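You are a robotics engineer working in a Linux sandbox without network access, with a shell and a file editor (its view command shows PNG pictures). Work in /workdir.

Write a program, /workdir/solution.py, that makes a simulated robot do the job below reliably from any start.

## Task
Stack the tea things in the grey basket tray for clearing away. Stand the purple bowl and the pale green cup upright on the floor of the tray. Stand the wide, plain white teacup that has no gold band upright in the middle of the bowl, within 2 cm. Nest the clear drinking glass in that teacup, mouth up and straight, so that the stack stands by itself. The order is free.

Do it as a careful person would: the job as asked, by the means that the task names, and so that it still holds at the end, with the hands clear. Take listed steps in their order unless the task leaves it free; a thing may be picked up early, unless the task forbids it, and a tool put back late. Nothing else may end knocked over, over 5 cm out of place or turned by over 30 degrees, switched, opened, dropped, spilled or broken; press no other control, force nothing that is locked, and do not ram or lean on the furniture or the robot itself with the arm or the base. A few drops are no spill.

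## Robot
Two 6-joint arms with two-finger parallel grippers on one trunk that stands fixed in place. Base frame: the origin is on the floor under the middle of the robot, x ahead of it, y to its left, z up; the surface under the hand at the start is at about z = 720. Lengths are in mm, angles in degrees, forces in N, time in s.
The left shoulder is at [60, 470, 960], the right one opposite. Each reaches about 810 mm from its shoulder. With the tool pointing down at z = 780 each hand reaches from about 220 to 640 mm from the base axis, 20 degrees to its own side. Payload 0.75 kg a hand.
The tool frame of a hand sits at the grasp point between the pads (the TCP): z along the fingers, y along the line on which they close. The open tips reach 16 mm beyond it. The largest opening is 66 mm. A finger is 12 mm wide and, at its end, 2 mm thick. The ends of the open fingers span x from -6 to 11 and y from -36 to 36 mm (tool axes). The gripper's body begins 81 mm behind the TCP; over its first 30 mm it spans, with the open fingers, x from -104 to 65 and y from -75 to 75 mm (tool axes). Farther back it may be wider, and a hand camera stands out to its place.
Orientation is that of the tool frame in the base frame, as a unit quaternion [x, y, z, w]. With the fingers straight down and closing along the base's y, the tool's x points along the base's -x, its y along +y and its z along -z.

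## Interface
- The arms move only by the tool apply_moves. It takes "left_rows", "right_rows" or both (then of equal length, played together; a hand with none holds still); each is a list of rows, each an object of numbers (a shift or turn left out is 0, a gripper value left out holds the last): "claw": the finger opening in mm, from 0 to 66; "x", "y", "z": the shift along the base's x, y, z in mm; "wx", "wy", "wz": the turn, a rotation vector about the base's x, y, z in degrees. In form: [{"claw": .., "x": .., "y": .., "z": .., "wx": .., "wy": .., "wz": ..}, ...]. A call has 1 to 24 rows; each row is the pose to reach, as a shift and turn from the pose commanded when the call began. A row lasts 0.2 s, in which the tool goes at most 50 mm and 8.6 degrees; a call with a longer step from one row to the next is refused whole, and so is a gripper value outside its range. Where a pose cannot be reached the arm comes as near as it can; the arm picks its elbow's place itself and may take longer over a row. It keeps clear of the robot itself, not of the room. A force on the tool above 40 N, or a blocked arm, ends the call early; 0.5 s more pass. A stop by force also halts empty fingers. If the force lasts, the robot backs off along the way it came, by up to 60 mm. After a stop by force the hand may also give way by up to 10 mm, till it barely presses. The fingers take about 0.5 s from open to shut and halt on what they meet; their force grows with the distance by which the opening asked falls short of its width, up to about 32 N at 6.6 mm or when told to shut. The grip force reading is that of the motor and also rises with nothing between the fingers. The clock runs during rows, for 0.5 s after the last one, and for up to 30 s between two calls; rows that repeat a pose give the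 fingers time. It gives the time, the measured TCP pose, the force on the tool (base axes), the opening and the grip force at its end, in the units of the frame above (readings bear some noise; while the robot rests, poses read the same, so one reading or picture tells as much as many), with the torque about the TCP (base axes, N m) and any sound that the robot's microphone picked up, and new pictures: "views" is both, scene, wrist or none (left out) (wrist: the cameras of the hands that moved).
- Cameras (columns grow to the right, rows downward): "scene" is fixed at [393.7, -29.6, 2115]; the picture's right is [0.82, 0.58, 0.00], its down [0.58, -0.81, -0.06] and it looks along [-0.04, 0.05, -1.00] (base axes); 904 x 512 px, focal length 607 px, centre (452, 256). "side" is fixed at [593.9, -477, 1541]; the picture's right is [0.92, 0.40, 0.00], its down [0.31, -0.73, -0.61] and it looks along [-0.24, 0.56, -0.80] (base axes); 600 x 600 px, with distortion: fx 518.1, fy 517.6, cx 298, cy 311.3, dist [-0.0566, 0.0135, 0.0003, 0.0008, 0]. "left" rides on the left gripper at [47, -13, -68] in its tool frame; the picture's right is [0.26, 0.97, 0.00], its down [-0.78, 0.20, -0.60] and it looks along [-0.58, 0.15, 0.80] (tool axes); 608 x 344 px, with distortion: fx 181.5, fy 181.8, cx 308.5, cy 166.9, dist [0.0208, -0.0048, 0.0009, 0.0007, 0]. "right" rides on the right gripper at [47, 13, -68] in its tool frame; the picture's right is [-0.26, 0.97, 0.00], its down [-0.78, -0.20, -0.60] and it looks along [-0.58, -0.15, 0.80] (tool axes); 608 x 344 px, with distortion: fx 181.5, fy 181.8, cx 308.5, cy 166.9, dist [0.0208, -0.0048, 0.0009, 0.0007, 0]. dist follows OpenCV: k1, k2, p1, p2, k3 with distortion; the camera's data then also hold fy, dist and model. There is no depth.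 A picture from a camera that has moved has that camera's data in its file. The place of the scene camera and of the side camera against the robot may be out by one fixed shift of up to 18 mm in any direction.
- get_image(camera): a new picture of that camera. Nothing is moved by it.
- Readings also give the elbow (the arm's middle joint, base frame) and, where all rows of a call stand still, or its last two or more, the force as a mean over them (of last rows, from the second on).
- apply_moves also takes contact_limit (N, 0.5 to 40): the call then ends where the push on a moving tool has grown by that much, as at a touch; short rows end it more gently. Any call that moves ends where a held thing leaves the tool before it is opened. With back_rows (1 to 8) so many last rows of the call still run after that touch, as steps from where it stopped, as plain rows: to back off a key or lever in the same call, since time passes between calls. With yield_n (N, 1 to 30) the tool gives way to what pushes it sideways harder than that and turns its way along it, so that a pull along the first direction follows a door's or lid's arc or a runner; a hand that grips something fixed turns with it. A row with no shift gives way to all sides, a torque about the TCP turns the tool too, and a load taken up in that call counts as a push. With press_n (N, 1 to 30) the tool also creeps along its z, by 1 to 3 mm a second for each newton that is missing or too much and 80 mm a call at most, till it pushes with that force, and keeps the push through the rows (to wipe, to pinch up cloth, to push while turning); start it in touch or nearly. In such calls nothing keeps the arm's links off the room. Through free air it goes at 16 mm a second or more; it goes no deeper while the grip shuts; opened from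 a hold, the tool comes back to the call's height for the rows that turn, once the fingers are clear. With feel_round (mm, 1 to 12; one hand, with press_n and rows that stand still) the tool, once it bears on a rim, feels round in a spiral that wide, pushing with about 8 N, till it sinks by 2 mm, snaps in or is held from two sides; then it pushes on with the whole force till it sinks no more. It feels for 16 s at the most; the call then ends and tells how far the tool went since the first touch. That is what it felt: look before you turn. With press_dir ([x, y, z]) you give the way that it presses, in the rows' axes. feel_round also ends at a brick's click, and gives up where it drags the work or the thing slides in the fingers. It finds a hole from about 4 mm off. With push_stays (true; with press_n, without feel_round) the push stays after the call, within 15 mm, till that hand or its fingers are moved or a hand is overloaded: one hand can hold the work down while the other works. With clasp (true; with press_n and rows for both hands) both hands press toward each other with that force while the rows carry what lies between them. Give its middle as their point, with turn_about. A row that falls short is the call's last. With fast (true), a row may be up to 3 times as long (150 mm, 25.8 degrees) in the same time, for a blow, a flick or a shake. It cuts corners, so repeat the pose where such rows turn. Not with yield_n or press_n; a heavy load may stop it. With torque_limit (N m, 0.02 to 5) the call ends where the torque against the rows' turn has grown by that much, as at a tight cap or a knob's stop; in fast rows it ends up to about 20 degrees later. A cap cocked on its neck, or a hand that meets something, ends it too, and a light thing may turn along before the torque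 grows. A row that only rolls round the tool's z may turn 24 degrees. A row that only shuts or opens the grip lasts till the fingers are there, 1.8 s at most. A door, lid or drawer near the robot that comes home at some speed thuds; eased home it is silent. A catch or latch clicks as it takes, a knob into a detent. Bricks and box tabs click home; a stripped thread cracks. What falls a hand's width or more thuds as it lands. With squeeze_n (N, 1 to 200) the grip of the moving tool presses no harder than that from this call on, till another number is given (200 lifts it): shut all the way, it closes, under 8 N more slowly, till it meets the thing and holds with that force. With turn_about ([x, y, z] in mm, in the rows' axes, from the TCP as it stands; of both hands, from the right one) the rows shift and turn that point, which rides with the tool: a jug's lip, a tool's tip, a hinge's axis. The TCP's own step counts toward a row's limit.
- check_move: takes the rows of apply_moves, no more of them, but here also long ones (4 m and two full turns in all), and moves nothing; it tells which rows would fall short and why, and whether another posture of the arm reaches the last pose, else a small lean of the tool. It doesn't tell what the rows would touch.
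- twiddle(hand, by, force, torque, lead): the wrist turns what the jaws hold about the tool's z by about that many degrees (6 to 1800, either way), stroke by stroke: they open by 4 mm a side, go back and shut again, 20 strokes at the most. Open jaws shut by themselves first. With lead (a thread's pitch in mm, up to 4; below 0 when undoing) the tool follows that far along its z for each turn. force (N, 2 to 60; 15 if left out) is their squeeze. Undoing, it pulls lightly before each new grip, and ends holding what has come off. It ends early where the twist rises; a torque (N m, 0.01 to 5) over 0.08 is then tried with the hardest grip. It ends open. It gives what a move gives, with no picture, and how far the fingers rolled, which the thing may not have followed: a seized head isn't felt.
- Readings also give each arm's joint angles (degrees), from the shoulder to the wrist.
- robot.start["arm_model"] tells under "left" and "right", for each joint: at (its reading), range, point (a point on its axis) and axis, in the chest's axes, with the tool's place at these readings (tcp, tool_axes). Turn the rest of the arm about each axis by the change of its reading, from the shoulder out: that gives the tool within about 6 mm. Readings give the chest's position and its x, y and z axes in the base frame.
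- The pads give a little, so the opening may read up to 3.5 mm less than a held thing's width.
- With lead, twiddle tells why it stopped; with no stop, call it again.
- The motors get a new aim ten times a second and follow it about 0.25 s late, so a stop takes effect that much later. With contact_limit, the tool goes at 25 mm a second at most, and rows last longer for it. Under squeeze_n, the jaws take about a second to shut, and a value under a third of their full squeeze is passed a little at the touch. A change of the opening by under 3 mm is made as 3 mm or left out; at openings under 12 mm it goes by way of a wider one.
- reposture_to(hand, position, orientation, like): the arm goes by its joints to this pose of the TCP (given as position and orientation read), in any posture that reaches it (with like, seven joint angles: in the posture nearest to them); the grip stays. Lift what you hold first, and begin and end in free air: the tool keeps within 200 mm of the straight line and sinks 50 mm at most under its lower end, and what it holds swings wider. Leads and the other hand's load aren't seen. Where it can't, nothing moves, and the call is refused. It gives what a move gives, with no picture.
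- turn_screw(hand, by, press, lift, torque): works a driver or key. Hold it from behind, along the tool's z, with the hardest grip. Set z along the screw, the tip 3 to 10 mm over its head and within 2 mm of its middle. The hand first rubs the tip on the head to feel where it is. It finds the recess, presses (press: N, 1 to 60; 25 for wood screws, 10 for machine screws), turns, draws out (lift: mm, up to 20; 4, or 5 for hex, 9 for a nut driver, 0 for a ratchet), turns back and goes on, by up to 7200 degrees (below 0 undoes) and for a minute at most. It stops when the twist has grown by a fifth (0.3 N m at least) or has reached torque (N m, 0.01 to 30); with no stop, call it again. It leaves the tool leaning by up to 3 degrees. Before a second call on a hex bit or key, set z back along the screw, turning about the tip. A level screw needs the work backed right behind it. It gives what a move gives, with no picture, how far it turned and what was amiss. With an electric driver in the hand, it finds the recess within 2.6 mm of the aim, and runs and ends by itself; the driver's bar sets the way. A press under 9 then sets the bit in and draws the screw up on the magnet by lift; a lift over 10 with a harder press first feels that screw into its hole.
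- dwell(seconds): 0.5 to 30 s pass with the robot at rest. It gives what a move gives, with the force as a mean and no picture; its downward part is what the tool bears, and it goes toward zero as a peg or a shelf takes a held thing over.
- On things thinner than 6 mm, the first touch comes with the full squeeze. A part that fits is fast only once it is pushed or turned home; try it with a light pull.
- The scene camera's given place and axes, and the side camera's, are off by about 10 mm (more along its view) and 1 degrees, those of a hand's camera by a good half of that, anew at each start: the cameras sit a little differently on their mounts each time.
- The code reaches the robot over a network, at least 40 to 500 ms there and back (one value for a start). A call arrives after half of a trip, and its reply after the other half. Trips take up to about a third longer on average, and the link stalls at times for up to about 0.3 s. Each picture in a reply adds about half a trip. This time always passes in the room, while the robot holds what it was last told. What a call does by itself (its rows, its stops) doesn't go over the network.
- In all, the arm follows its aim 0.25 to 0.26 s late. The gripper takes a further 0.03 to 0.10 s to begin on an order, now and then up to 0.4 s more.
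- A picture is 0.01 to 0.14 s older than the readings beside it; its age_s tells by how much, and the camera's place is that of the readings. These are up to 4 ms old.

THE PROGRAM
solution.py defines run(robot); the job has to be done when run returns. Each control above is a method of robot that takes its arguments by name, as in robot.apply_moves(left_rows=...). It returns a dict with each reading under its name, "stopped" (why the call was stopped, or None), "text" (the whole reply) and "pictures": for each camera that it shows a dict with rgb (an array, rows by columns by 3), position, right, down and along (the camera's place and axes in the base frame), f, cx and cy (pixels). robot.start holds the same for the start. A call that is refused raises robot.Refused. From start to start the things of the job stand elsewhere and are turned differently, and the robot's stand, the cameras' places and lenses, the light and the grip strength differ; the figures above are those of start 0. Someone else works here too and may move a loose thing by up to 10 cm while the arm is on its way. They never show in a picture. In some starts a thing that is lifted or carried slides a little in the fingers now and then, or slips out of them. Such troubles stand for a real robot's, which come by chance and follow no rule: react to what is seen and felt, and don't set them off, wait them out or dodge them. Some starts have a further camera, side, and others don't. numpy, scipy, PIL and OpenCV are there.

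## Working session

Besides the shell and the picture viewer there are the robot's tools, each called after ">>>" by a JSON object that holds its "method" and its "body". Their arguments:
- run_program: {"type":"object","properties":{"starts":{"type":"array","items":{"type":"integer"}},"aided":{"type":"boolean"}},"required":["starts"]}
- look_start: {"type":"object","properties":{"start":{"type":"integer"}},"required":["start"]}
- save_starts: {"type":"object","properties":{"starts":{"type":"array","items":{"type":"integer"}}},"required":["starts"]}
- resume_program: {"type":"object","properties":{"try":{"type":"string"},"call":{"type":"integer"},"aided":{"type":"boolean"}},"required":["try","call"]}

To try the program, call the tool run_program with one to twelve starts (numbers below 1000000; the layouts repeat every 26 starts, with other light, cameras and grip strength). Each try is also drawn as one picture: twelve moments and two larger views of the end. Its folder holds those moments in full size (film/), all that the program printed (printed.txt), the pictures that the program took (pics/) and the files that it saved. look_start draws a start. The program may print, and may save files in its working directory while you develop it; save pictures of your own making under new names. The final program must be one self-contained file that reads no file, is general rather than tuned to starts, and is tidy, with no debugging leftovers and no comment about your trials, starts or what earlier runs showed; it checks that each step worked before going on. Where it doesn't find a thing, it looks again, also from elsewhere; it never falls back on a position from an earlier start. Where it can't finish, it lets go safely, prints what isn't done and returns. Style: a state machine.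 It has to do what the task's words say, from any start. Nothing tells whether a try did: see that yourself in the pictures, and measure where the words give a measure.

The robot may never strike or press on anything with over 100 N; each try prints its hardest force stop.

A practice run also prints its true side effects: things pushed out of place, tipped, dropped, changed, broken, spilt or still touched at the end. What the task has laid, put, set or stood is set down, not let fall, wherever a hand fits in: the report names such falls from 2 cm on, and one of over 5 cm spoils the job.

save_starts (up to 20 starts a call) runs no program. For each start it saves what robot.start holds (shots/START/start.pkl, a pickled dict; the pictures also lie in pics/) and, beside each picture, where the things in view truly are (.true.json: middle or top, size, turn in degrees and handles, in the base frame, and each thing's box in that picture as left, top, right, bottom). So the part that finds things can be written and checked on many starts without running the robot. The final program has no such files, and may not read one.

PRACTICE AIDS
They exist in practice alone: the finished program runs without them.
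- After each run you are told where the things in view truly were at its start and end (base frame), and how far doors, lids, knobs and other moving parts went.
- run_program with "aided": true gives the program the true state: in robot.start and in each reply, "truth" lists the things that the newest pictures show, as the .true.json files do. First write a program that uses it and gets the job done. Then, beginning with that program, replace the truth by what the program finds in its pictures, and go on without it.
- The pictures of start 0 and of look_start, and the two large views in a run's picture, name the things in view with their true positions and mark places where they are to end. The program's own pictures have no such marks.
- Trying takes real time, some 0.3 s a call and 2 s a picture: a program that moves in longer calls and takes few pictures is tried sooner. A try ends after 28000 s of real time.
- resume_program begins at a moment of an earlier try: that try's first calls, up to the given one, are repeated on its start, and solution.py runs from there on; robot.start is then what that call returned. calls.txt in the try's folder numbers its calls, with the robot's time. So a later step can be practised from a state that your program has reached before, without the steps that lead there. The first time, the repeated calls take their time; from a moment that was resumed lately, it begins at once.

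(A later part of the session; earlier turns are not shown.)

>>> {"method": "run_program", "body": {"starts": [160,161,162,163,164,165,166,167], "aided": true}}

```text
start 160: the program ran to its end; ended at 457 s after 227 calls; force stops 0; side effects: none; picture: runs/042_start160/film.png
truly, at the start (base frame, mm): purple plastic bowl middle [314.0, 345.0, 760.0], turned -143.0 degrees; grey basket tray top [413.0, -83.0, 723.0], turned 82.0 degrees; gold-banded cup middle [435.0, -304.0, 755.0], turned -90.0 degrees; teacup middle [520.0, 178.0, 751.0], turned -90.0 degrees; purple tub top [314.0, 345.0, 724.0], turned -143.0 degrees; drinking glass middle [320.0, -290.0, 774.0], turned -90.0 degrees; teacup top [520.0, 190.0, 727.0], turned -90.0 degrees; grey basket tray middle [413.0, -83.0, 754.0], turned 82.0 degrees; paper napkin middle [627.0, 353.0, 725.0], its own corners [[582.0, 407.0, 724.0], [599.0, 290.0, 725.0], [672.0, 300.0, 725.0], [656.0, 417.0, 725.0]], 100% lying open; paper napkin middle [630.0, 357.0, 724.0], its own corners [[587.0, 411.0, 724.0], [599.0, 294.0, 724.0], [673.0, 302.0, 724.0], [661.0, 419.0, 724.0]], 100% lying open; paper napkin middle [636.0, 349.0, 724.0], its own corners [[600.0, 408.0, 724.0], [599.0, 290.0, 724.0], [673.0, 290.0, 724.0], [673.0, 408.0, 724.0]], 100% lying open
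truly, at the end (base frame, mm): purple plastic bowl middle [353.0, -54.0, 763.0], turned -43.0 degrees; grey basket tray top [413.0, -83.0, 723.0], turned 82.0 degrees; gold-banded cup middle [490.0, -153.0, 758.0], turned -30.0 degrees; teacup middle [354.0, -63.0, 758.0], turned -132.0 degrees; purple tub top [353.0, -54.0, 727.0], turned -43.0 degrees; drinking glass middle [362.0, -54.0, 793.0], turned -10.0 degrees; teacup top [362.0, -55.0, 734.0], turned -132.0 degrees; pink tea box lid middle [520.0, -455.0, 765.0], turned 25.0 degrees; left zip lip middle [231.0, -645.0, 723.0], turned -86.0 degrees; pink tea box middle [520.0, -455.0, 743.0], turned 25.0 degrees; clear zip bag middle [298.0, -700.0, 727.0]; middle zip lip middle [235.0, -705.0, 723.0], turned -86.0 degrees; pink sugar box lid middle [565.0, -550.0, 765.0], turned 28.0 degrees; bag clip arm middle [482.0, -664.0, 725.0], turned to 0.0 degrees (shut 0.0, open 70.0); pink sugar box middle [565.0, -550.0, 743.0], turned 28.0 degrees; yellow bag clip middle [483.0, -669.0, 725.0], turned 62.0 degrees
truly, parts that move: bag clip arm turns from 0 (shut) to 70 (open) degrees: 0 at the start, 0 to 0 on the way, 0 at the end; bag clip catch turns from 0 (shut) to 35 (open) degrees: -0 at the start, -0 to -0 on the way, -0 at the end
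lift: staged fall
approach: the drinking glass is not where it was

start 161: the program ran to its end; ended at 507 s after 245 calls; force stops 0; side effects: none; picture: runs/042_start161/film.png
truly, at the start (base frame, mm): purple plastic bowl middle [324.0, 354.0, 760.0], turned 135.0 degrees; grey basket tray top [448.0, -22.0, 723.0], turned -79.0 degrees; gold-banded cup middle [435.0, -254.0, 755.0], turned -90.0 degrees; teacup middle [520.0, 228.0, 751.0], turned -90.0 degrees; purple tub top [324.0, 354.0, 724.0], turned 135.0 degrees; drinking glass middle [320.0, -240.0, 774.0], turned -90.0 degrees; teacup top [520.0, 240.0, 727.0], turned -90.0 degrees; grey basket tray middle [448.0, -22.0, 754.0], turned -79.0 degrees; pink tea box lid middle [520.0, -405.0, 765.0], turned 25.0 degrees; small paper scrap middle [654.0, -23.0, 721.0], its own corners [[649.0, -12.0, 721.0], [649.0, -34.0, 721.0], [659.0, -34.0, 721.0], [659.0, -12.0, 720.0]], 100% lying open; pink tea box middle [520.0, -405.0, 743.0], turned 25.0 degrees; paper napkin middle [627.0, 404.0, 725.0], its own corners [[582.0, 457.0, 724.0], [599.0, 340.0, 725.0], [672.0, 350.0, 725.0], [656.0, 467.0, 725.0]], 100% lying open; paper napkin middle [630.0, 407.0, 724.0], its own corners [[587.0, 462.0, 724.0], [599.0, 344.0, 724.0], [673.0, 352.0, 724.0], [660.0, 469.0, 724.0]], 100% lying open; paper napkin middle [636.0, 399.0, 724.0], its own corners [[599.0, 458.0, 724.0], [599.0, 340.0, 724.0], [673.0, 340.0, 724.0], [673.0, 458.0, 724.0]], 100% lying open
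truly, at the end (base frame, mm): purple plastic bowl middle [378.0, -11.0, 763.0], turned -170.0 degrees; grey basket tray top [448.0, -21.0, 723.0], turned -79.0 degrees; gold-banded cup middle [523.0, -62.0, 758.0], turned 32.0 degrees; teacup middle [379.0, -18.0, 758.0], turned -119.0 degrees; purple tub top [378.0, -11.0, 727.0], turned -170.0 degrees; drinking glass middle [385.0, -8.0, 793.0], turned -26.0 degrees; teacup top [385.0, -8.0, 734.0], turned -119.0 degrees; left zip lip middle [231.0, -595.0, 723.0], turned -86.0 degrees; pink tea box lid middle [520.0, -405.0, 765.0], turned 25.0 degrees; clear zip bag middle [298.0, -650.0, 727.0]; middle zip lip middle [235.0, -655.0, 723.0], turned -86.0 degrees; pink tea box middle [520.0, -405.0, 743.0], turned 25.0 degrees; pink sugar box lid middle [565.0, -500.0, 765.0], turned 28.0 degrees; bag clip catch middle [505.0, -572.0, 725.0], turned to -0.0 degrees (shut 0.0, open 35.0); bag clip arm middle [482.0, -613.0, 725.0], turned to 0.0 degrees (shut 0.0, open 70.0); right zip lip middle [239.0, -714.0, 723.0], turned -86.0 degrees
truly, parts that move: bag clip catch turns from 0 (shut) to 35 (open) degrees: -0 at the start, -0 to -0 on the way, -0 at the end; bag clip arm turns from 0 (shut) to 70 (open) degrees: 0 at the start, 0 to 0 on the way, 0 at the end
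approach: the purple bowl is not where it was
lift: staged fall

start 162: the program ran to its end; ended at 527 s after 233 calls; force stops 0; side effects: none; picture: runs/042_start162/film.png
truly, at the start (base frame, mm): purple plastic bowl middle [340.0, 282.0, 760.0], turned 152.0 degrees; grey basket tray top [467.0, -19.0, 723.0], turned -91.0 degrees; gold-banded cup middle [435.0, -254.0, 755.0], turned -90.0 degrees; teacup middle [520.0, 228.0, 751.0], turned -90.0 degrees; purple tub top [340.0, 282.0, 724.0], turned 152.0 degrees; drinking glass middle [320.0, -240.0, 774.0], turned -90.0 degrees; teacup top [520.0, 240.0, 727.0], turned -90.0 degrees; grey basket tray middle [467.0, -19.0, 754.0], turned -91.0 degrees; small paper scrap middle [654.0, -23.0, 721.0], its own corners [[649.0, -12.0, 721.0], [649.0, -34.0, 721.0], [659.0, -34.0, 721.0], [659.0, -12.0, 720.0]], 100% lying open; pink tea box lid middle [520.0, -405.0, 765.0], turned 25.0 degrees
truly, at the end (base frame, mm): purple plastic bowl middle [405.0, -5.0, 763.0], turned 33.0 degrees; grey basket tray top [467.0, -19.0, 723.0], turned -91.0 degrees; gold-banded cup middle [539.0, -81.0, 758.0], turned 15.0 degrees; teacup middle [403.0, -15.0, 758.0], turned -134.0 degrees; purple tub top [405.0, -5.0, 727.0], turned 33.0 degrees; drinking glass middle [412.0, -7.0, 793.0], turned -45.0 degrees; teacup top [412.0, -7.0, 734.0], turned -134.0 degrees; left zip lip middle [231.0, -595.0, 723.0], turned -86.0 degrees; clear zip bag middle [298.0, -650.0, 727.0]; pink tea box lid middle [520.0, -405.0, 765.0], turned 25.0 degrees; middle zip lip middle [235.0, -655.0, 723.0], turned -86.0 degrees; pink tea box middle [520.0, -405.0, 743.0], turned 25.0 degrees; pink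 sugar box lid middle [565.0, -500.0, 765.0], turned 28.0 degrees; right zip lip middle [239.0, -714.0, 723.0], turned -86.0 degrees; bag clip arm middle [482.0, -613.0, 725.0], turned to 0.0 degrees (shut 0.0, open 70.0); pink sugar box middle [565.0, -500.0, 743.0], turned 28.0 degrees
truly, parts that move: bag clip catch turns from 0 (shut) to 35 (open) degrees: -0 at the start, -0 to -0 on the way, -0 at the end; bag clip arm turns from 0 (shut) to 70 (open) degrees: 0 at the start, 0 to 0 on the way, 0 at the end; kettle lid turns from 0 (shut) to 82 (open) degrees: -0 at the start, -0 to -0 on the way, -0 at the end
lift: staged fall

start 163: the program ran to its end; ended at 319 s after 164 calls; force stops 0; side effects: glass tipped; picture: runs/042_start163/film.png
truly, at the start (base frame, mm): purple plastic bowl middle [319.0, 280.0, 760.0], turned -168.0 degrees; grey basket tray top [453.0, -52.0, 723.0], turned 93.0 degrees; gold-banded cup middle [435.0, -304.0, 755.0], turned -90.0 degrees; teacup middle [520.0, 178.0, 751.0], turned -90.0 degrees; purple tub top [319.0, 280.0, 724.0], turned -168.0 degrees; drinking glass middle [320.0, -290.0, 774.0], turned -90.0 degrees; teacup top [520.0, 190.0, 727.0], turned -90.0 degrees; grey basket tray middle [453.0, -52.0, 754.0], turned 93.0 degrees; small paper scrap middle [654.0, -73.0, 721.0], its own corners [[649.0, -62.0, 721.0], [649.0, -84.0, 721.0], [659.0, -84.0, 721.0], [659.0, -62.0, 720.0]], 100% lying open; pink tea box lid middle [520.0, -455.0, 765.0], turned 25.0 degrees; pink tea box middle [520.0, -455.0, 743.0], turned 25.0 degrees; gold-banded cup middle [750.0, -264.0, 755.0], turned -90.0 degrees; black napkin holder middle [675.0, -385.0, 757.0], turned -140.0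 degrees
truly, at the end (base frame, mm): purple plastic bowl middle [388.0, -30.0, 763.0], turned 72.0 degrees; grey basket tray top [453.0, -52.0, 723.0], turned 93.0 degrees; gold-banded cup middle [526.0, -99.0, 758.0], turned 42.0 degrees; teacup middle [388.0, -40.0, 758.0], turned -136.0 degrees; purple tub top [388.0, -30.0, 727.0], turned 72.0 degrees; drinking glass middle [400.0, -243.0, 751.0], turned -81.0 degrees; teacup top [397.0, -32.0, 734.0], turned -136.0 degrees; pink tea box lid middle [520.0, -455.0, 765.0], turned 25.0 degrees; left zip lip middle [231.0, -645.0, 723.0], turned -86.0 degrees; pink tea box middle [520.0, -455.0, 743.0], turned 25.0 degrees; clear zip bag middle [298.0, -700.0, 727.0]; middle zip lip middle [235.0, -705.0, 723.0], turned -86.0 degrees; pink sugar box lid middle [565.0, -550.0, 765.0], turned 28.0 degrees; bag clip arm middle [482.0, -664.0, 725.0], turned to 0.0 degrees (shut 0.0, open 70.0); pink sugar box middle [565.0, -550.0, 743.0], turned 28.0 degrees; yellow bag clip middle [483.0, -669.0, 725.0], turned 62.0 degrees
truly, parts that move: bag clip catch turns from 0 (shut) to 35 (open) degrees: -0 at the start, -0 to -0 on the way, -0 at the end; bag clip arm turns from 0 (shut) to 70 (open) degrees: 0 at the start, 0 to 0 on the way, 0 at the end
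lift: staged fall
plan: no grip on the drinking glass will do
plan: no grip on the drinking glass will do
plan: no grip on the drinking glass will do
plan: no grip on the drinking glass will do
plan: no grip on the drinking glass will do
plan: no grip on the drinking glass will do
plan: no grip on the drinking glass will do
plan: no grip on the drinking glass will do
plan: no grip on the drinking glass will do
Not done: the drinking glass does not stand in the white teacup.

start 164: the program ran to its end; ended at 468 s after 247 calls; force stops 0; side effects: none; picture: runs/042_start164/film.png
truly, at the start (base frame, mm): purple plastic bowl middle [364.0, 344.0, 760.0], turned 4.0 degrees; grey basket tray top [400.0, 2.0, 723.0], turned 88.0 degrees; gold-banded cup middle [435.0, -254.0, 755.0], turned -90.0 degrees; teacup middle [520.0, 228.0, 751.0], turned -90.0 degrees; purple tub top [364.0, 344.0, 724.0], turned 4.0 degrees; drinking glass middle [320.0, -240.0, 774.0], turned -90.0 degrees; teacup top [520.0, 240.0, 727.0], turned -90.0 degrees; grey basket tray middle [400.0, 2.0, 754.0], turned 88.0 degrees; small paper scrap middle [654.0, -23.0, 721.0], its own corners [[649.0, -12.0, 721.0], [649.0, -34.0, 721.0], [659.0, -34.0, 721.0], [659.0, -12.0, 720.0]], 100% lying open; paper napkin middle [627.0, 404.0, 725.0], its own corners [[582.0, 457.0, 724.0], [599.0, 340.0, 725.0], [672.0, 350.0, 725.0], [656.0, 467.0, 725.0]], 100% lying open; paper napkin middle [630.0, 407.0, 724.0], its own corners [[587.0, 462.0, 724.0], [599.0, 344.0, 724.0], [673.0, 352.0, 724.0], [660.0, 469.0, 724.0]], 100% lying open; paper napkin middle [636.0, 399.0, 724.0], its own corners [[599.0, 458.0, 724.0], [599.0, 340.0, 724.0], [673.0, 340.0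, 724.0], [673.0, 458.0, 724.0]], 100% lying open; pink tea box lid middle [520.0, -405.0, 765.0], turned 25.0 degrees; pink tea box middle [520.0, -405.0, 743.0], turned 25.0 degrees
truly, at the end (base frame, mm): purple plastic bowl middle [340.0, -1.0, 763.0], turned -145.0 degrees; grey basket tray top [400.0, 2.0, 723.0], turned 88.0 degrees; gold-banded cup middle [489.0, -48.0, 758.0], turned 60.0 degrees; teacup middle [339.0, -10.0, 758.0], turned -120.0 degrees; purple tub top [340.0, -1.0, 727.0], turned -145.0 degrees; drinking glass middle [345.0, 2.0, 793.0], turned 154.0 degrees; teacup top [345.0, 1.0, 734.0], turned -120.0 degrees; left zip lip middle [231.0, -595.0, 723.0], turned -86.0 degrees; pink tea box lid middle [520.0, -405.0, 765.0], turned 25.0 degrees; clear zip bag middle [298.0, -650.0, 727.0]; middle zip lip middle [235.0, -655.0, 723.0], turned -86.0 degrees; pink tea box middle [520.0, -405.0, 743.0], turned 25.0 degrees; pink sugar box lid middle [565.0, -500.0, 765.0], turned 28.0 degrees; bag clip catch middle [505.0, -572.0, 725.0], turned to -0.0 degrees (shut 0.0, open 35.0); right zip lip middle [239.0, -714.0, 723.0], turned -86.0 degrees; bag clip arm middle [482.0, -613.0, 725.0], turned to 0.0 degrees (shut 0.0, open 70.0)
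truly, parts that move: bag clip catch turns from 0 (shut) to 35 (open) degrees: -0 at the start, -0 to -0 on the way, -0 at the end; bag clip arm turns from 0 (shut) to 70 (open) degrees: 0 at the start, 0 to 0 on the way, 0 at the end
approach: the pale green cup is not where it was
lift: staged fall

start 165: the program ran to its end; ended at 480 s after 254 calls; force stops 0; side effects: none; picture: runs/042_start165/film.png
truly, at the start (base frame, mm): purple plastic bowl middle [321.0, 372.0, 760.0], turned 56.0 degrees; grey basket tray top [460.0, -11.0, 723.0], turned -90.0 degrees; gold-banded cup middle [435.0, -254.0, 755.0], turned -90.0 degrees; teacup middle [520.0, 228.0, 751.0], turned -90.0 degrees; purple tub top [321.0, 372.0, 724.0], turned 56.0 degrees; drinking glass middle [320.0, -240.0, 774.0], turned -90.0 degrees; teacup top [520.0, 240.0, 727.0], turned -90.0 degrees; grey basket tray middle [460.0, -11.0, 754.0], turned -90.0 degrees; paper napkin middle [627.0, 404.0, 725.0], its own corners [[582.0, 457.0, 724.0], [599.0, 340.0, 725.0], [672.0, 350.0, 725.0], [656.0, 467.0, 725.0]], 100% lying open; paper napkin middle [630.0, 407.0, 724.0], its own corners [[587.0, 462.0, 724.0], [599.0, 344.0, 724.0], [673.0, 352.0, 724.0], [660.0, 469.0, 724.0]], 100% lying open; paper napkin middle [636.0, 399.0, 724.0], its own corners [[599.0, 458.0, 724.0], [599.0, 340.0, 724.0], [673.0, 340.0, 724.0], [673.0, 458.0, 724.0]], 100% lying open
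truly, at the end (base frame, mm): purple plastic bowl middle [396.0, -4.0, 763.0], turned -124.0 degrees; grey basket tray top [460.0, -11.0, 723.0], turned -90.0 degrees; gold-banded cup middle [540.0, -73.0, 758.0], turned 17.0 degrees; teacup middle [396.0, -13.0, 758.0], turned -117.0 degrees; purple tub top [396.0, -4.0, 727.0], turned -124.0 degrees; drinking glass middle [401.0, -2.0, 793.0], turned 39.0 degrees; teacup top [401.0, -3.0, 734.0], turned -117.0 degrees; left zip lip middle [231.0, -595.0, 723.0], turned -86.0 degrees; clear zip bag middle [298.0, -650.0, 727.0]; pink tea box lid middle [520.0, -405.0, 765.0], turned 25.0 degrees; middle zip lip middle [235.0, -655.0, 723.0], turned -86.0 degrees; pink tea box middle [520.0, -405.0, 743.0], turned 25.0 degrees; pink sugar box lid middle [565.0, -500.0, 765.0], turned 28.0 degrees; bag clip catch middle [505.0, -572.0, 725.0], turned to -0.0 degrees (shut 0.0, open 35.0); bag clip arm middle [482.0, -613.0, 725.0], turned to 0.0 degrees (shut 0.0, open 70.0); right zip lip middle [239.0, -714.0, 723.0], turned -86.0 degrees
truly, parts that move: bag clip catch turns from 0 (shut) to 35 (open) degrees: -0 at the start, -0 to -0 on the way, -0 at the end; bag clip arm turns from 0 (shut) to 70 (open) degrees: 0 at the start, 0 to 0 on the way, 0 at the end
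approach: the purple bowl is not where it was
lift: staged fall

start 166: the program ran to its end; ended at 458 s after 228 calls; force stops 0; side effects: none; picture: runs/042_start166/film.png
truly, at the start (base frame, mm): purple plastic bowl middle [338.0, 367.0, 760.0], turned 134.0 degrees; grey basket tray top [417.0, -38.0, 723.0], turned -92.0 degrees; gold-banded cup middle [435.0, -254.0, 755.0], turned -90.0 degrees; teacup middle [520.0, 228.0, 751.0], turned -90.0 degrees; purple tub top [338.0, 367.0, 724.0], turned 134.0 degrees; drinking glass middle [320.0, -240.0, 774.0], turned -90.0 degrees; teacup top [520.0, 240.0, 727.0], turned -90.0 degrees; grey basket tray middle [417.0, -38.0, 754.0], turned -92.0 degrees; small paper scrap middle [654.0, -23.0, 721.0], its own corners [[649.0, -12.0, 721.0], [649.0, -34.0, 721.0], [659.0, -34.0, 721.0], [659.0, -12.0, 720.0]], 100% lying open; pink tea box lid middle [520.0, -405.0, 765.0], turned 25.0 degrees; pink tea box middle [520.0, -405.0, 743.0], turned 25.0 degrees; paper napkin middle [627.0, 403.0, 725.0], its own corners [[582.0, 457.0, 724.0], [599.0, 340.0, 725.0], [672.0, 350.0, 725.0], [656.0, 467.0, 725.0]], 100% lying open; paper napkin middle [630.0, 407.0, 724.0], its own corners [[587.0, 461.0, 724.0], [599.0, 344.0, 724.0], [673.0, 352.0, 724.0], [661.0, 469.0, 724.0]], 100% lying open
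truly, at the end (base frame, mm): purple plastic bowl middle [357.0, -20.0, 763.0], turned 134.0 degrees; grey basket tray top [417.0, -38.0, 723.0], turned -92.0 degrees; gold-banded cup middle [492.0, -88.0, 758.0], turned 71.0 degrees; teacup middle [358.0, -31.0, 758.0], turned -116.0 degrees; purple tub top [357.0, -20.0, 727.0], turned 134.0 degrees; drinking glass middle [364.0, -20.0, 793.0], turned -2.0 degrees; teacup top [363.0, -20.0, 734.0], turned -116.0 degrees; left zip lip middle [231.0, -595.0, 723.0], turned -86.0 degrees; clear zip bag middle [298.0, -650.0, 727.0]; pink tea box lid middle [520.0, -405.0, 765.0], turned 25.0 degrees; middle zip lip middle [235.0, -655.0, 723.0], turned -86.0 degrees; pink tea box middle [520.0, -405.0, 743.0], turned 25.0 degrees; pink sugar box lid middle [565.0, -500.0, 765.0], turned 28.0 degrees; right zip lip middle [239.0, -714.0, 723.0], turned -86.0 degrees; bag clip arm middle [482.0, -614.0, 725.0], turned to 0.0 degrees (shut 0.0, open 70.0); yellow bag clip middle [483.0, -619.0, 725.0], turned 62.0 degrees
truly, parts that move: bag clip arm turns from 0 (shut) to 70 (open) degrees: 0 at the start, 0 to 0 on the way, 0 at the end; bag clip catch turns from 0 (shut) to 35 (open) degrees: -0 at the start, -0 to -0 on the way, -0 at the end
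lift: staged fall
carry: the right arm was stopped: stopped in row 6 (right hand): the held thing left the tool; the commanded pose is now the measured one
carry: the right arm was stopped: stopped in row 9 (right hand): the held thing left the tool; the commanded pose is now the measured one

start 167: the program ran to its end; ended at 430 s after 233 calls; force stops 0; side effects: none; picture: runs/042_start167/film.png
truly, at the start (base frame, mm): purple plastic bowl middle [312.0, 281.0, 760.0], turned 32.0 degrees; grey basket tray top [410.0, -17.0, 723.0], turned 86.0 degrees; gold-banded cup middle [435.0, -254.0, 755.0], turned -90.0 degrees; teacup middle [520.0, 228.0, 751.0], turned -90.0 degrees; purple tub top [312.0, 281.0, 724.0], turned 32.0 degrees; drinking glass middle [320.0, -240.0, 774.0], turned -90.0 degrees; teacup top [520.0, 240.0, 727.0], turned -90.0 degrees; grey basket tray middle [410.0, -17.0, 754.0], turned 86.0 degrees; paper napkin middle [627.0, 404.0, 725.0], its own corners [[582.0, 457.0, 724.0], [599.0, 340.0, 725.0], [672.0, 350.0, 725.0], [656.0, 467.0, 725.0]], 100% lying open
truly, at the end (base frame, mm): purple plastic bowl middle [350.0, -3.0, 763.0], turned 48.0 degrees; grey basket tray top [410.0, -17.0, 723.0], turned 86.0 degrees; gold-banded cup middle [489.0, -71.0, 758.0], turned 44.0 degrees; teacup middle [350.0, -10.0, 758.0], turned -118.0 degrees; purple tub top [350.0, -3.0, 727.0], turned 48.0 degrees; drinking glass middle [355.0, 1.0, 793.0], turned -42.0 degrees; teacup top [355.0, 1.0, 734.0], turned -118.0 degrees; left zip lip middle [231.0, -595.0, 723.0], turned -86.0 degrees; pink tea box lid middle [520.0, -405.0, 765.0], turned 25.0 degrees; clear zip bag middle [298.0, -650.0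, 727.0]; middle zip lip middle [235.0, -655.0, 723.0], turned -86.0 degrees; pink tea box middle [520.0, -405.0, 743.0], turned 25.0 degrees; pink sugar box lid middle [565.0, -500.0, 765.0], turned 28.0 degrees; bag clip catch middle [505.0, -572.0, 725.0], turned to -0.0 degrees (shut 0.0, open 35.0); bag clip arm middle [482.0, -613.0, 725.0], turned to 0.0 degrees (shut 0.0, open 70.0); right zip lip middle [239.0, -714.0, 723.0], turned -86.0 degrees
truly, parts that move: bag clip catch turns from 0 (shut) to 35 (open) degrees: -0 at the start, -0 to -0 on the way, -0 at the end; bag clip arm turns from 0 (shut) to 70 (open) degrees: 0 at the start, 0 to 0 on the way, 0 at the end
lift: staged fall
```

```bash
cd /workdir && ls && wc -l src/*.py && ls tries 2>/dev/null | tail -20
```

```text
ba.py
c0.py
c1.py
c10.py
c11.py
c12.py
c2.py
c3.py
c4.py
c5.py
c6.py
c7.py
c8.py
c9.py
cal
cands.pkl
cap.py
devtools.py
e1.py
e2.py
e3.py
e4.py
e5.py
e6.py
e7.py
ed.py
exp_head.py
extra.py
f1.py
f2.py
f3.py
f3a.txt
f3b.txt
fault.py
fing.pkl
fitdev.py
g1.py
g2.py
g3.py
geo.py
gr.py
h1.py
h2.py
h3.py
h4.py
hs.py
k1.py
k2.py
k3.py
k4.py
k5.py
k6.py
k7.py
keys.txt
kin.py
lg.py
lg2.py
lib.py
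loc.pkl
loc.py
loc2.py
loc3.py
loc4.py
loc5.py
mk.py
mkkeys.py
mks.sh
mont.py
noside.py
old
ov.py
pics
posture.py
rep.py
replay.py
runs
shot.py
shots
sl.py
snap.py
solution.py
src
st.py
stage.py
stage_t.py
stageplan.py
start0
t1.py
t10.py
t11.py
t12.py
t2.py
t3.py
t4.py
t5.py
t6.py
t7.py
t8.py
t9.py
topple.py
tv.py
v
views.pkl
views2.pkl
x1.py
  174 src/p1_geometry.py
  124 src/p2_shapes.py
  316 src/p3_vision.py
   86 src/p4_scan.py
  179 src/p5_arm.py
  287 src/p6_world.py
  169 src/p7_plan.py
  370 src/p8_job.py
 1705 total
```

```bash
cd /workdir && cat src/p8_job.py
```

```text
# ------------------------------------------------------- the state machine

class Job:
    """Each state is a method that does one step, checks it and gives the next state.

    name is the thing in work and base what it is being taken to, or None for its place on the table.
    held is its pose in the tool frame for as long as it is in the fingers.
    laid is its goal if it is only being turned round on its side, else None.
    A thing that has slipped out of them is taken up and set down anew, wherever it has landed.
    """

    ATTEMPTS = 10
    TROUBLES = 30
    LOOKOUTS = ((340, 0, 0), (230, -35, 10), (260, 110, 25), (280, 55, 10), (300, -60, 20), (250, 0, -10))
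    CLOSE_LOOKOUTS = ((280, 45, 15), (280, -45, -5))

    def __init__(self, robot):
        self.robot, self.world = robot, World(robot)
        self.attempts, self.setbacks, self.views = dict.fromkeys(BASES, 0), 0, []
        self.name = self.base = self.arm = self.grip = self.held = self.spot = self.yaw = self.laid = None
        self.calibrated, self.slipped = False, set()

    def run(self):
        state, troubles = self.survey, 0
        while state is not None:
            try:
                state = state()
            except (Trouble, self.robot.Refused) as trouble:
                print("%s: %s" % (state.__name__, trouble))
                troubles += 1
                if troubles < self.TROUBLES or self.held is not None:
                    state = self.recover
                else:
                    state = None if state == self.give_up else self.give_up
        for name, base in BASES.items():
            if not (in_place(self.world, name) and ready(self.world, base)):
                print("Not done: the %s does not stand in the %s." % (SHAPES[name].label, SHAPES[base].label))
            elif name in self.slipped:
                print("Not done: the %s fell into its place and was not set down." % SHAPES[name].label)

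    # Looking

    def standing(self):
        return [name for name in SHAPES if self.held is None or name != self.name]

    def look(self):
        """A picture from the working hand; gives the things that it confirms."""
        world = self.world
        view = world.view(self.arm.name)
        self.views = [view]
        if self.held is not None:
            world.put(self.name, view.tool @ self.held)
        seen = world.observe(view, [name for name in self.standing()
                                    if np.linalg.norm((world.pose(name).p - view.tool.p)[:2]) < 330])
        if self.held is not None:
            self.held, confirmed = world.fit_held(view, self.name, self.held)
            if confirmed:
                seen.add(self.name)
        return seen

    def look_at(self, name):
        self.world.loosen(name, 3)
        if name not in self.look():
            self.world.mistaken.append(self.world.pose(name).p)
            self.world.known.discard(name)
            raise Trouble("the %s is not where it was" % SHAPES[name].label)

    def look_from(self, arm, point, *place):
        arm.go(arm.lookout(point, *place), claw=52)
        return self.world.view(arm.name)

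    def overview(self):
        """Confirm the standing things in the fixed cameras, and search for those that are not there."""
        world, seen = self.world, set()
        for camera in world.fixed:
            view = world.view(camera)
            confirmed = world.observe(view, self.standing())
            if "tray" in confirmed:
                world.note_grey(view)
            self.views.append(view)
            seen |= confirmed
        for view in self.views:
            view.place(world.belief)
        placed = {name for name in BASES if in_place(world, name)}
        for name in self.standing():
            if name not in seen and (name not in placed or BASES[name] not in placed | seen):
                world.locate(name, self.views)
                placed.discard(name)
        self.views = []

    def hunt(self, name):
        """Look for a thing from the hands, all over the table."""
        for (x, y), arm in product(((400, 260), (400, 0), (560, 200), (330, 420)), self.world.arms.values()):
            view = self.look_from(arm, np.array([x, y * HANDS[arm.name], TABLE_Z]), 360, 0, 15)
            self.world.observe(view, SHAPES)
            arm.park()
            if self.world.locate(name, [view]):
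                return True
        return False

    # Holding

    def slack(self):
        """Whether the fingers are farther apart than the thing is thick."""
        return self.arm.opening() > (63 if self.laid else 9)

    def gripping(self):
        """Whether anything is in the fingers; if they have gone slack, they are first shut again."""
        if self.slack():
            self.arm.grip(0)
        return self.arm.opening() > 1

    def open_up(self):
        self.arm.grip(CLAW_WIDE if self.laid else CLAW_TO_LEAVE[self.name])

    def hanging(self):
        return self.arm.pose() @ self.held

    def let_go(self):
        """Note that the thing is out of the hand, somewhere about there."""
        self.world.put(self.name, self.hanging())
        self.world.known.discard(self.name)
        self.world.last_held[self.name], self.held = self.hanging().p, None

    def goal(self):
        return self.laid or goal_pose(self.world, self.base, self.spot, self.yaw, self.grip)

    def bring(self, pose, speed, within=np.inf):
        """Move the held thing to a pose."""
        self.arm.go(pose @ self.held.inverse(), speed, within, about=self.held.p)
        if not self.gripping():
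            raise Trouble("the %s has left the fingers" % SHAPES[self.name].label)

    def bring_over(self):
        """Settle on a goal, and carry the held thing to above it, upright and clear of all else."""
        self.spot = spot_for(self.world, self.name, self.base)
        cost, self.yaw = plan_placing(self.world, self.arm, self.name, self.base, self.spot, self.held.inverse())
        if cost == np.inf:
            raise Trouble("there is no way to set the %s down" % SHAPES[self.name].label)
        start, goal = self.hanging().upright(), self.goal()
        middle = (start.p + goal.p) / 2
        first, second = (carry_height(self.world, self.name, end, middle) for end in (start.p, goal.p))
        if start.p[2] < first - 5:
            self.bring(start.at_height(first), 14)
            self.look()
        spins = [self.arm.joints_for(pose @ self.held.inverse()) for pose in (start, goal)]
        if first != second and all(joints is not None for joints in spins):
            halfway = self.arm.true_pose(np.mean(spins, 0))[0] @ self.held
            self.bring(Pose(middle, halfway.upright().R).at_height(max(first, second)), 18)
            first = second
        self.bring(goal.at_height(max(first, second)), 18)

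    def bears(self, pose, force=-np.inf):
        """Ease the held thing down to a pose; whether it has come to bear on something before, with that force."""
        stopped = self.arm.move(pose @ self.held.inverse(), 4)
        return bool(stopped) or self.hanging().p[2] > pose.p[2] + 3 and self.arm.upward_force() > force

    # States

    def survey(self):
        """Clear the view and find the tray."""
        world = self.world
        world.forget()
        for arm in world.arms.values():
            arm.park()
        if not any(world.locate("tray", [world.view(camera)]) for camera in world.fixed) and not self.hunt("tray"):
            return None
        world.loosen("tray", 20)
        return self.calibrate

    def calibrate(self):
        """Look at the tray from each hand in several postures, to learn how its readings are out."""
        world, self.views = self.world, []
        for arm in world.arms.values():
            views = []
            for place in self.LOOKOUTS:
                if len(views) < 4:
                    view = self.look_from(arm, world.pose("tray").p, *place)
                    world.fit_fingers(view)
                    if world.fit_tray(view):
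                        views.append(view)
            arm.park()
            if len(views) < 3:
                raise Trouble("the %s hand's camera does not make out the tray" % arm.name)
            self.views += views
        for camera in world.fixed:
            world.fit_tray(world.view(camera))
        self.calibrated = True
        return self.choose

    def choose(self):
        """See how all stands, and pick the next thing whose base is ready."""
        world = self.world
        for arm in world.arms.values():
            arm.park()
        self.overview()
        for name, base in BASES.items():
            if in_place(world, name) and name not in self.slipped or self.attempts[name] >= self.ATTEMPTS:
                continue
            if base == "tray" or ready(world, base):
                self.name, self.base, self.setbacks = name, base, 0
                self.attempts[name] += 1
                return self.plan if {name, base} <= world.known else self.seek
        return None

    def seek(self):
        """Look from elsewhere for a thing that the fixed cameras do not show."""
        missing = self.name if self.base in self.world.known else self.base
        if not self.hunt(missing):
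            self.attempts[self.name] += 4
            raise Trouble("the %s is nowhere to be seen" % SHAPES[missing].label)
        return self.plan if self.name in self.world.known else self.choose

    def plan(self):
        """Pick the arm and the grip. A fallen thing is first stood up on the table, and turned round for that."""
        world, name, shape = self.world, self.name, SHAPES[self.name]
        if fallen(world.pose(name)):
            self.base = None
        options = [(*plan_taking(world, name, self.base, spot_for(world, name, self.base)), None)]
        if fallen(world.pose(name)) and shape.waist:
            options.append(plan_turning(world, name))
        cost, self.arm, self.grip, self.laid = min(options, key=lambda option: option[0])
        if cost == np.inf:
            raise Trouble("no grip on the %s will do" % shape.label)
        return self.approach

    def approach(self):
        """Bring the open fingers near the thing, under the eye of the hand's camera."""
        world, name = self.world, self.name
        world.tried.append(world.pose(name).out(self.grip.p))
        claw = CLAW_WIDE if self.laid else claw_to_take(world, name)
        self.arm.go(above(world.pose(name) @ self.grip), claw=claw)
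        self.look_at(name)
        for back in (65, 38):
            self.arm.go(world.pose(name) @ self.grip @ Pose(-UP * back), 20, within=4)
            self.look_at(name)
        return self.take

    def take(self):
        world, name, arm = self.world, self.name, self.arm
        arm.go(world.pose(name) @ self.grip, 8)
        self.look_at(name)
        world.homes.setdefault(name, world.pose(name).p)
        world.backdrops.setdefault(name, list(world.latest.values()))
        if arm.miss(world.pose(name) @ self.grip) > 2.5:
            arm.go(world.pose(name) @ self.grip, 8, within=2.5)
        arm.grip(0)
        self.held = self.grip.inverse()
        if not self.gripping():
            raise Trouble("the fingers have missed the %s" % SHAPES[name].label)
        return self.lift

    def lift(self):
        self.bring(self.hanging().shifted(UP * 25), 7)
        if self.laid:
            return self.turn_round
        return self.carry if self.name in self.look() else self.let_down

    def turn_round(self):
        for pose in (self.hanging(), self.laid):
            self.bring(pose.at_height(CLEAR_Z - 30), 14)
        self.bring(self.laid.shifted(UP * 12), 10, within=2.5)
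        return self.set_down

    def carry(self):
        self.bring_over()
        if self.base is not None:
            self.look_at(self.base)
        return self.lower

    def lower(self):
        for height in (SHAPES[self.base or "tray"].height + 8, 35, 12):
            self.bring(self.goal().shifted(UP * height), 10, within=2.5)
            self.look()
        if self.arm.miss(self.goal().shifted(UP * 12) @ self.held.inverse()) > 3:
            self.bring(self.goal().shifted(UP * 12), 8, within=2.5)
        return self.set_down

    def set_down(self):
        goal, label = self.goal(), SHAPES[self.name].label
        if not any(self.bears(goal.shifted(-UP * depth)) for depth in (5, 10, 15, 20)):
            raise Trouble("nothing bears the %s" % label)
        if not self.gripping():
            raise Trouble("the %s has left the fingers" % label)
        if self.hanging().p[2] > goal.p[2] + 7:
            raise Trouble("the %s rests on something" % label)
        return self.release

    def release(self):
        pose = Pose(self.hanging().p, self.goal().R).at_height(self.goal().p[2])
        self.open_up()
        if not self.slack():
            raise Trouble("the fingers have not opened")
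        self.let_go()
        self.slipped.discard(self.name)
        if self.laid:
            self.world.put_found(self.name, pose)
        elif self.base == "teacup":
            self.world.put(self.name, pose, [2, 2, 1.5, 3, 3, 0])
        else:
            self.world.put(self.name, pose, [3, 3, 1, 0.5, 0.5, 0])
        self.arm.back_off(45)
        return self.check

    def check(self):
        self.look_at(self.name)
        if self.base is None and SHAPES[self.name].handle:
            self.world.known.discard(self.name)
        if self.base is not None and not in_place(self.world, self.name):
            raise Trouble("the %s does not stand as it should" % SHAPES[self.name].label)
        return self.choose

    def recover(self):
        """After a failed step, try on with a thing that is still held; else get the hand clear."""
        if not self.calibrated:
            return self.survey
        if self.held is not None and self.gripping():
            self.setbacks += 1
            if self.laid:
                return self.turn_round if self.setbacks < 2 else self.let_down
            return self.regroup if self.setbacks < 5 else self.let_down
        if self.held is not None:
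            self.let_go()
            self.slipped.add(self.name)
        if self.arm is None or self.arm.parked():
            return self.choose
        self.arm.back_off(45)
        return self.choose if self.name in self.world.known else self.retrace

    def retrace(self):
        """Look closely round where a thing was last seen: it may have been moved, or have fallen."""
        world, self.views = self.world, []
        point = world.pose(self.name).at_height(TABLE_Z).p
        self.arm.rise()
        for place in self.CLOSE_LOOKOUTS:
            self.views.append(self.look_from(self.arm, point, *place))
            world.observe(self.views[-1], SHAPES)
        return self.choose

    def regroup(self):
        """Stand back with the held thing and find its base again; failing that, put the thing back."""
        base, self.base = self.base, None
        self.look()
        self.bring_over()
        self.look()
        self.overview()
        if self.setbacks < 3 and ready(self.world, base):
            self.base = base
        return self.carry

    def let_down(self):
        """Lower a thing that cannot be carried on, till it pushes harder than friction would, and let go."""
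        here = self.hanging()
        try:
            any(self.bears(here.at_height(z), force=9) for z in np.arange(here.p[2] - 5, TABLE_Z - 30, -5))
        finally:
            self.let_go()
            self.open_up()
        return self.recover

    def give_up(self):
        for arm in self.world.arms.values():
            arm.park()
        return None


def run(robot):
    Job(robot).run()
```

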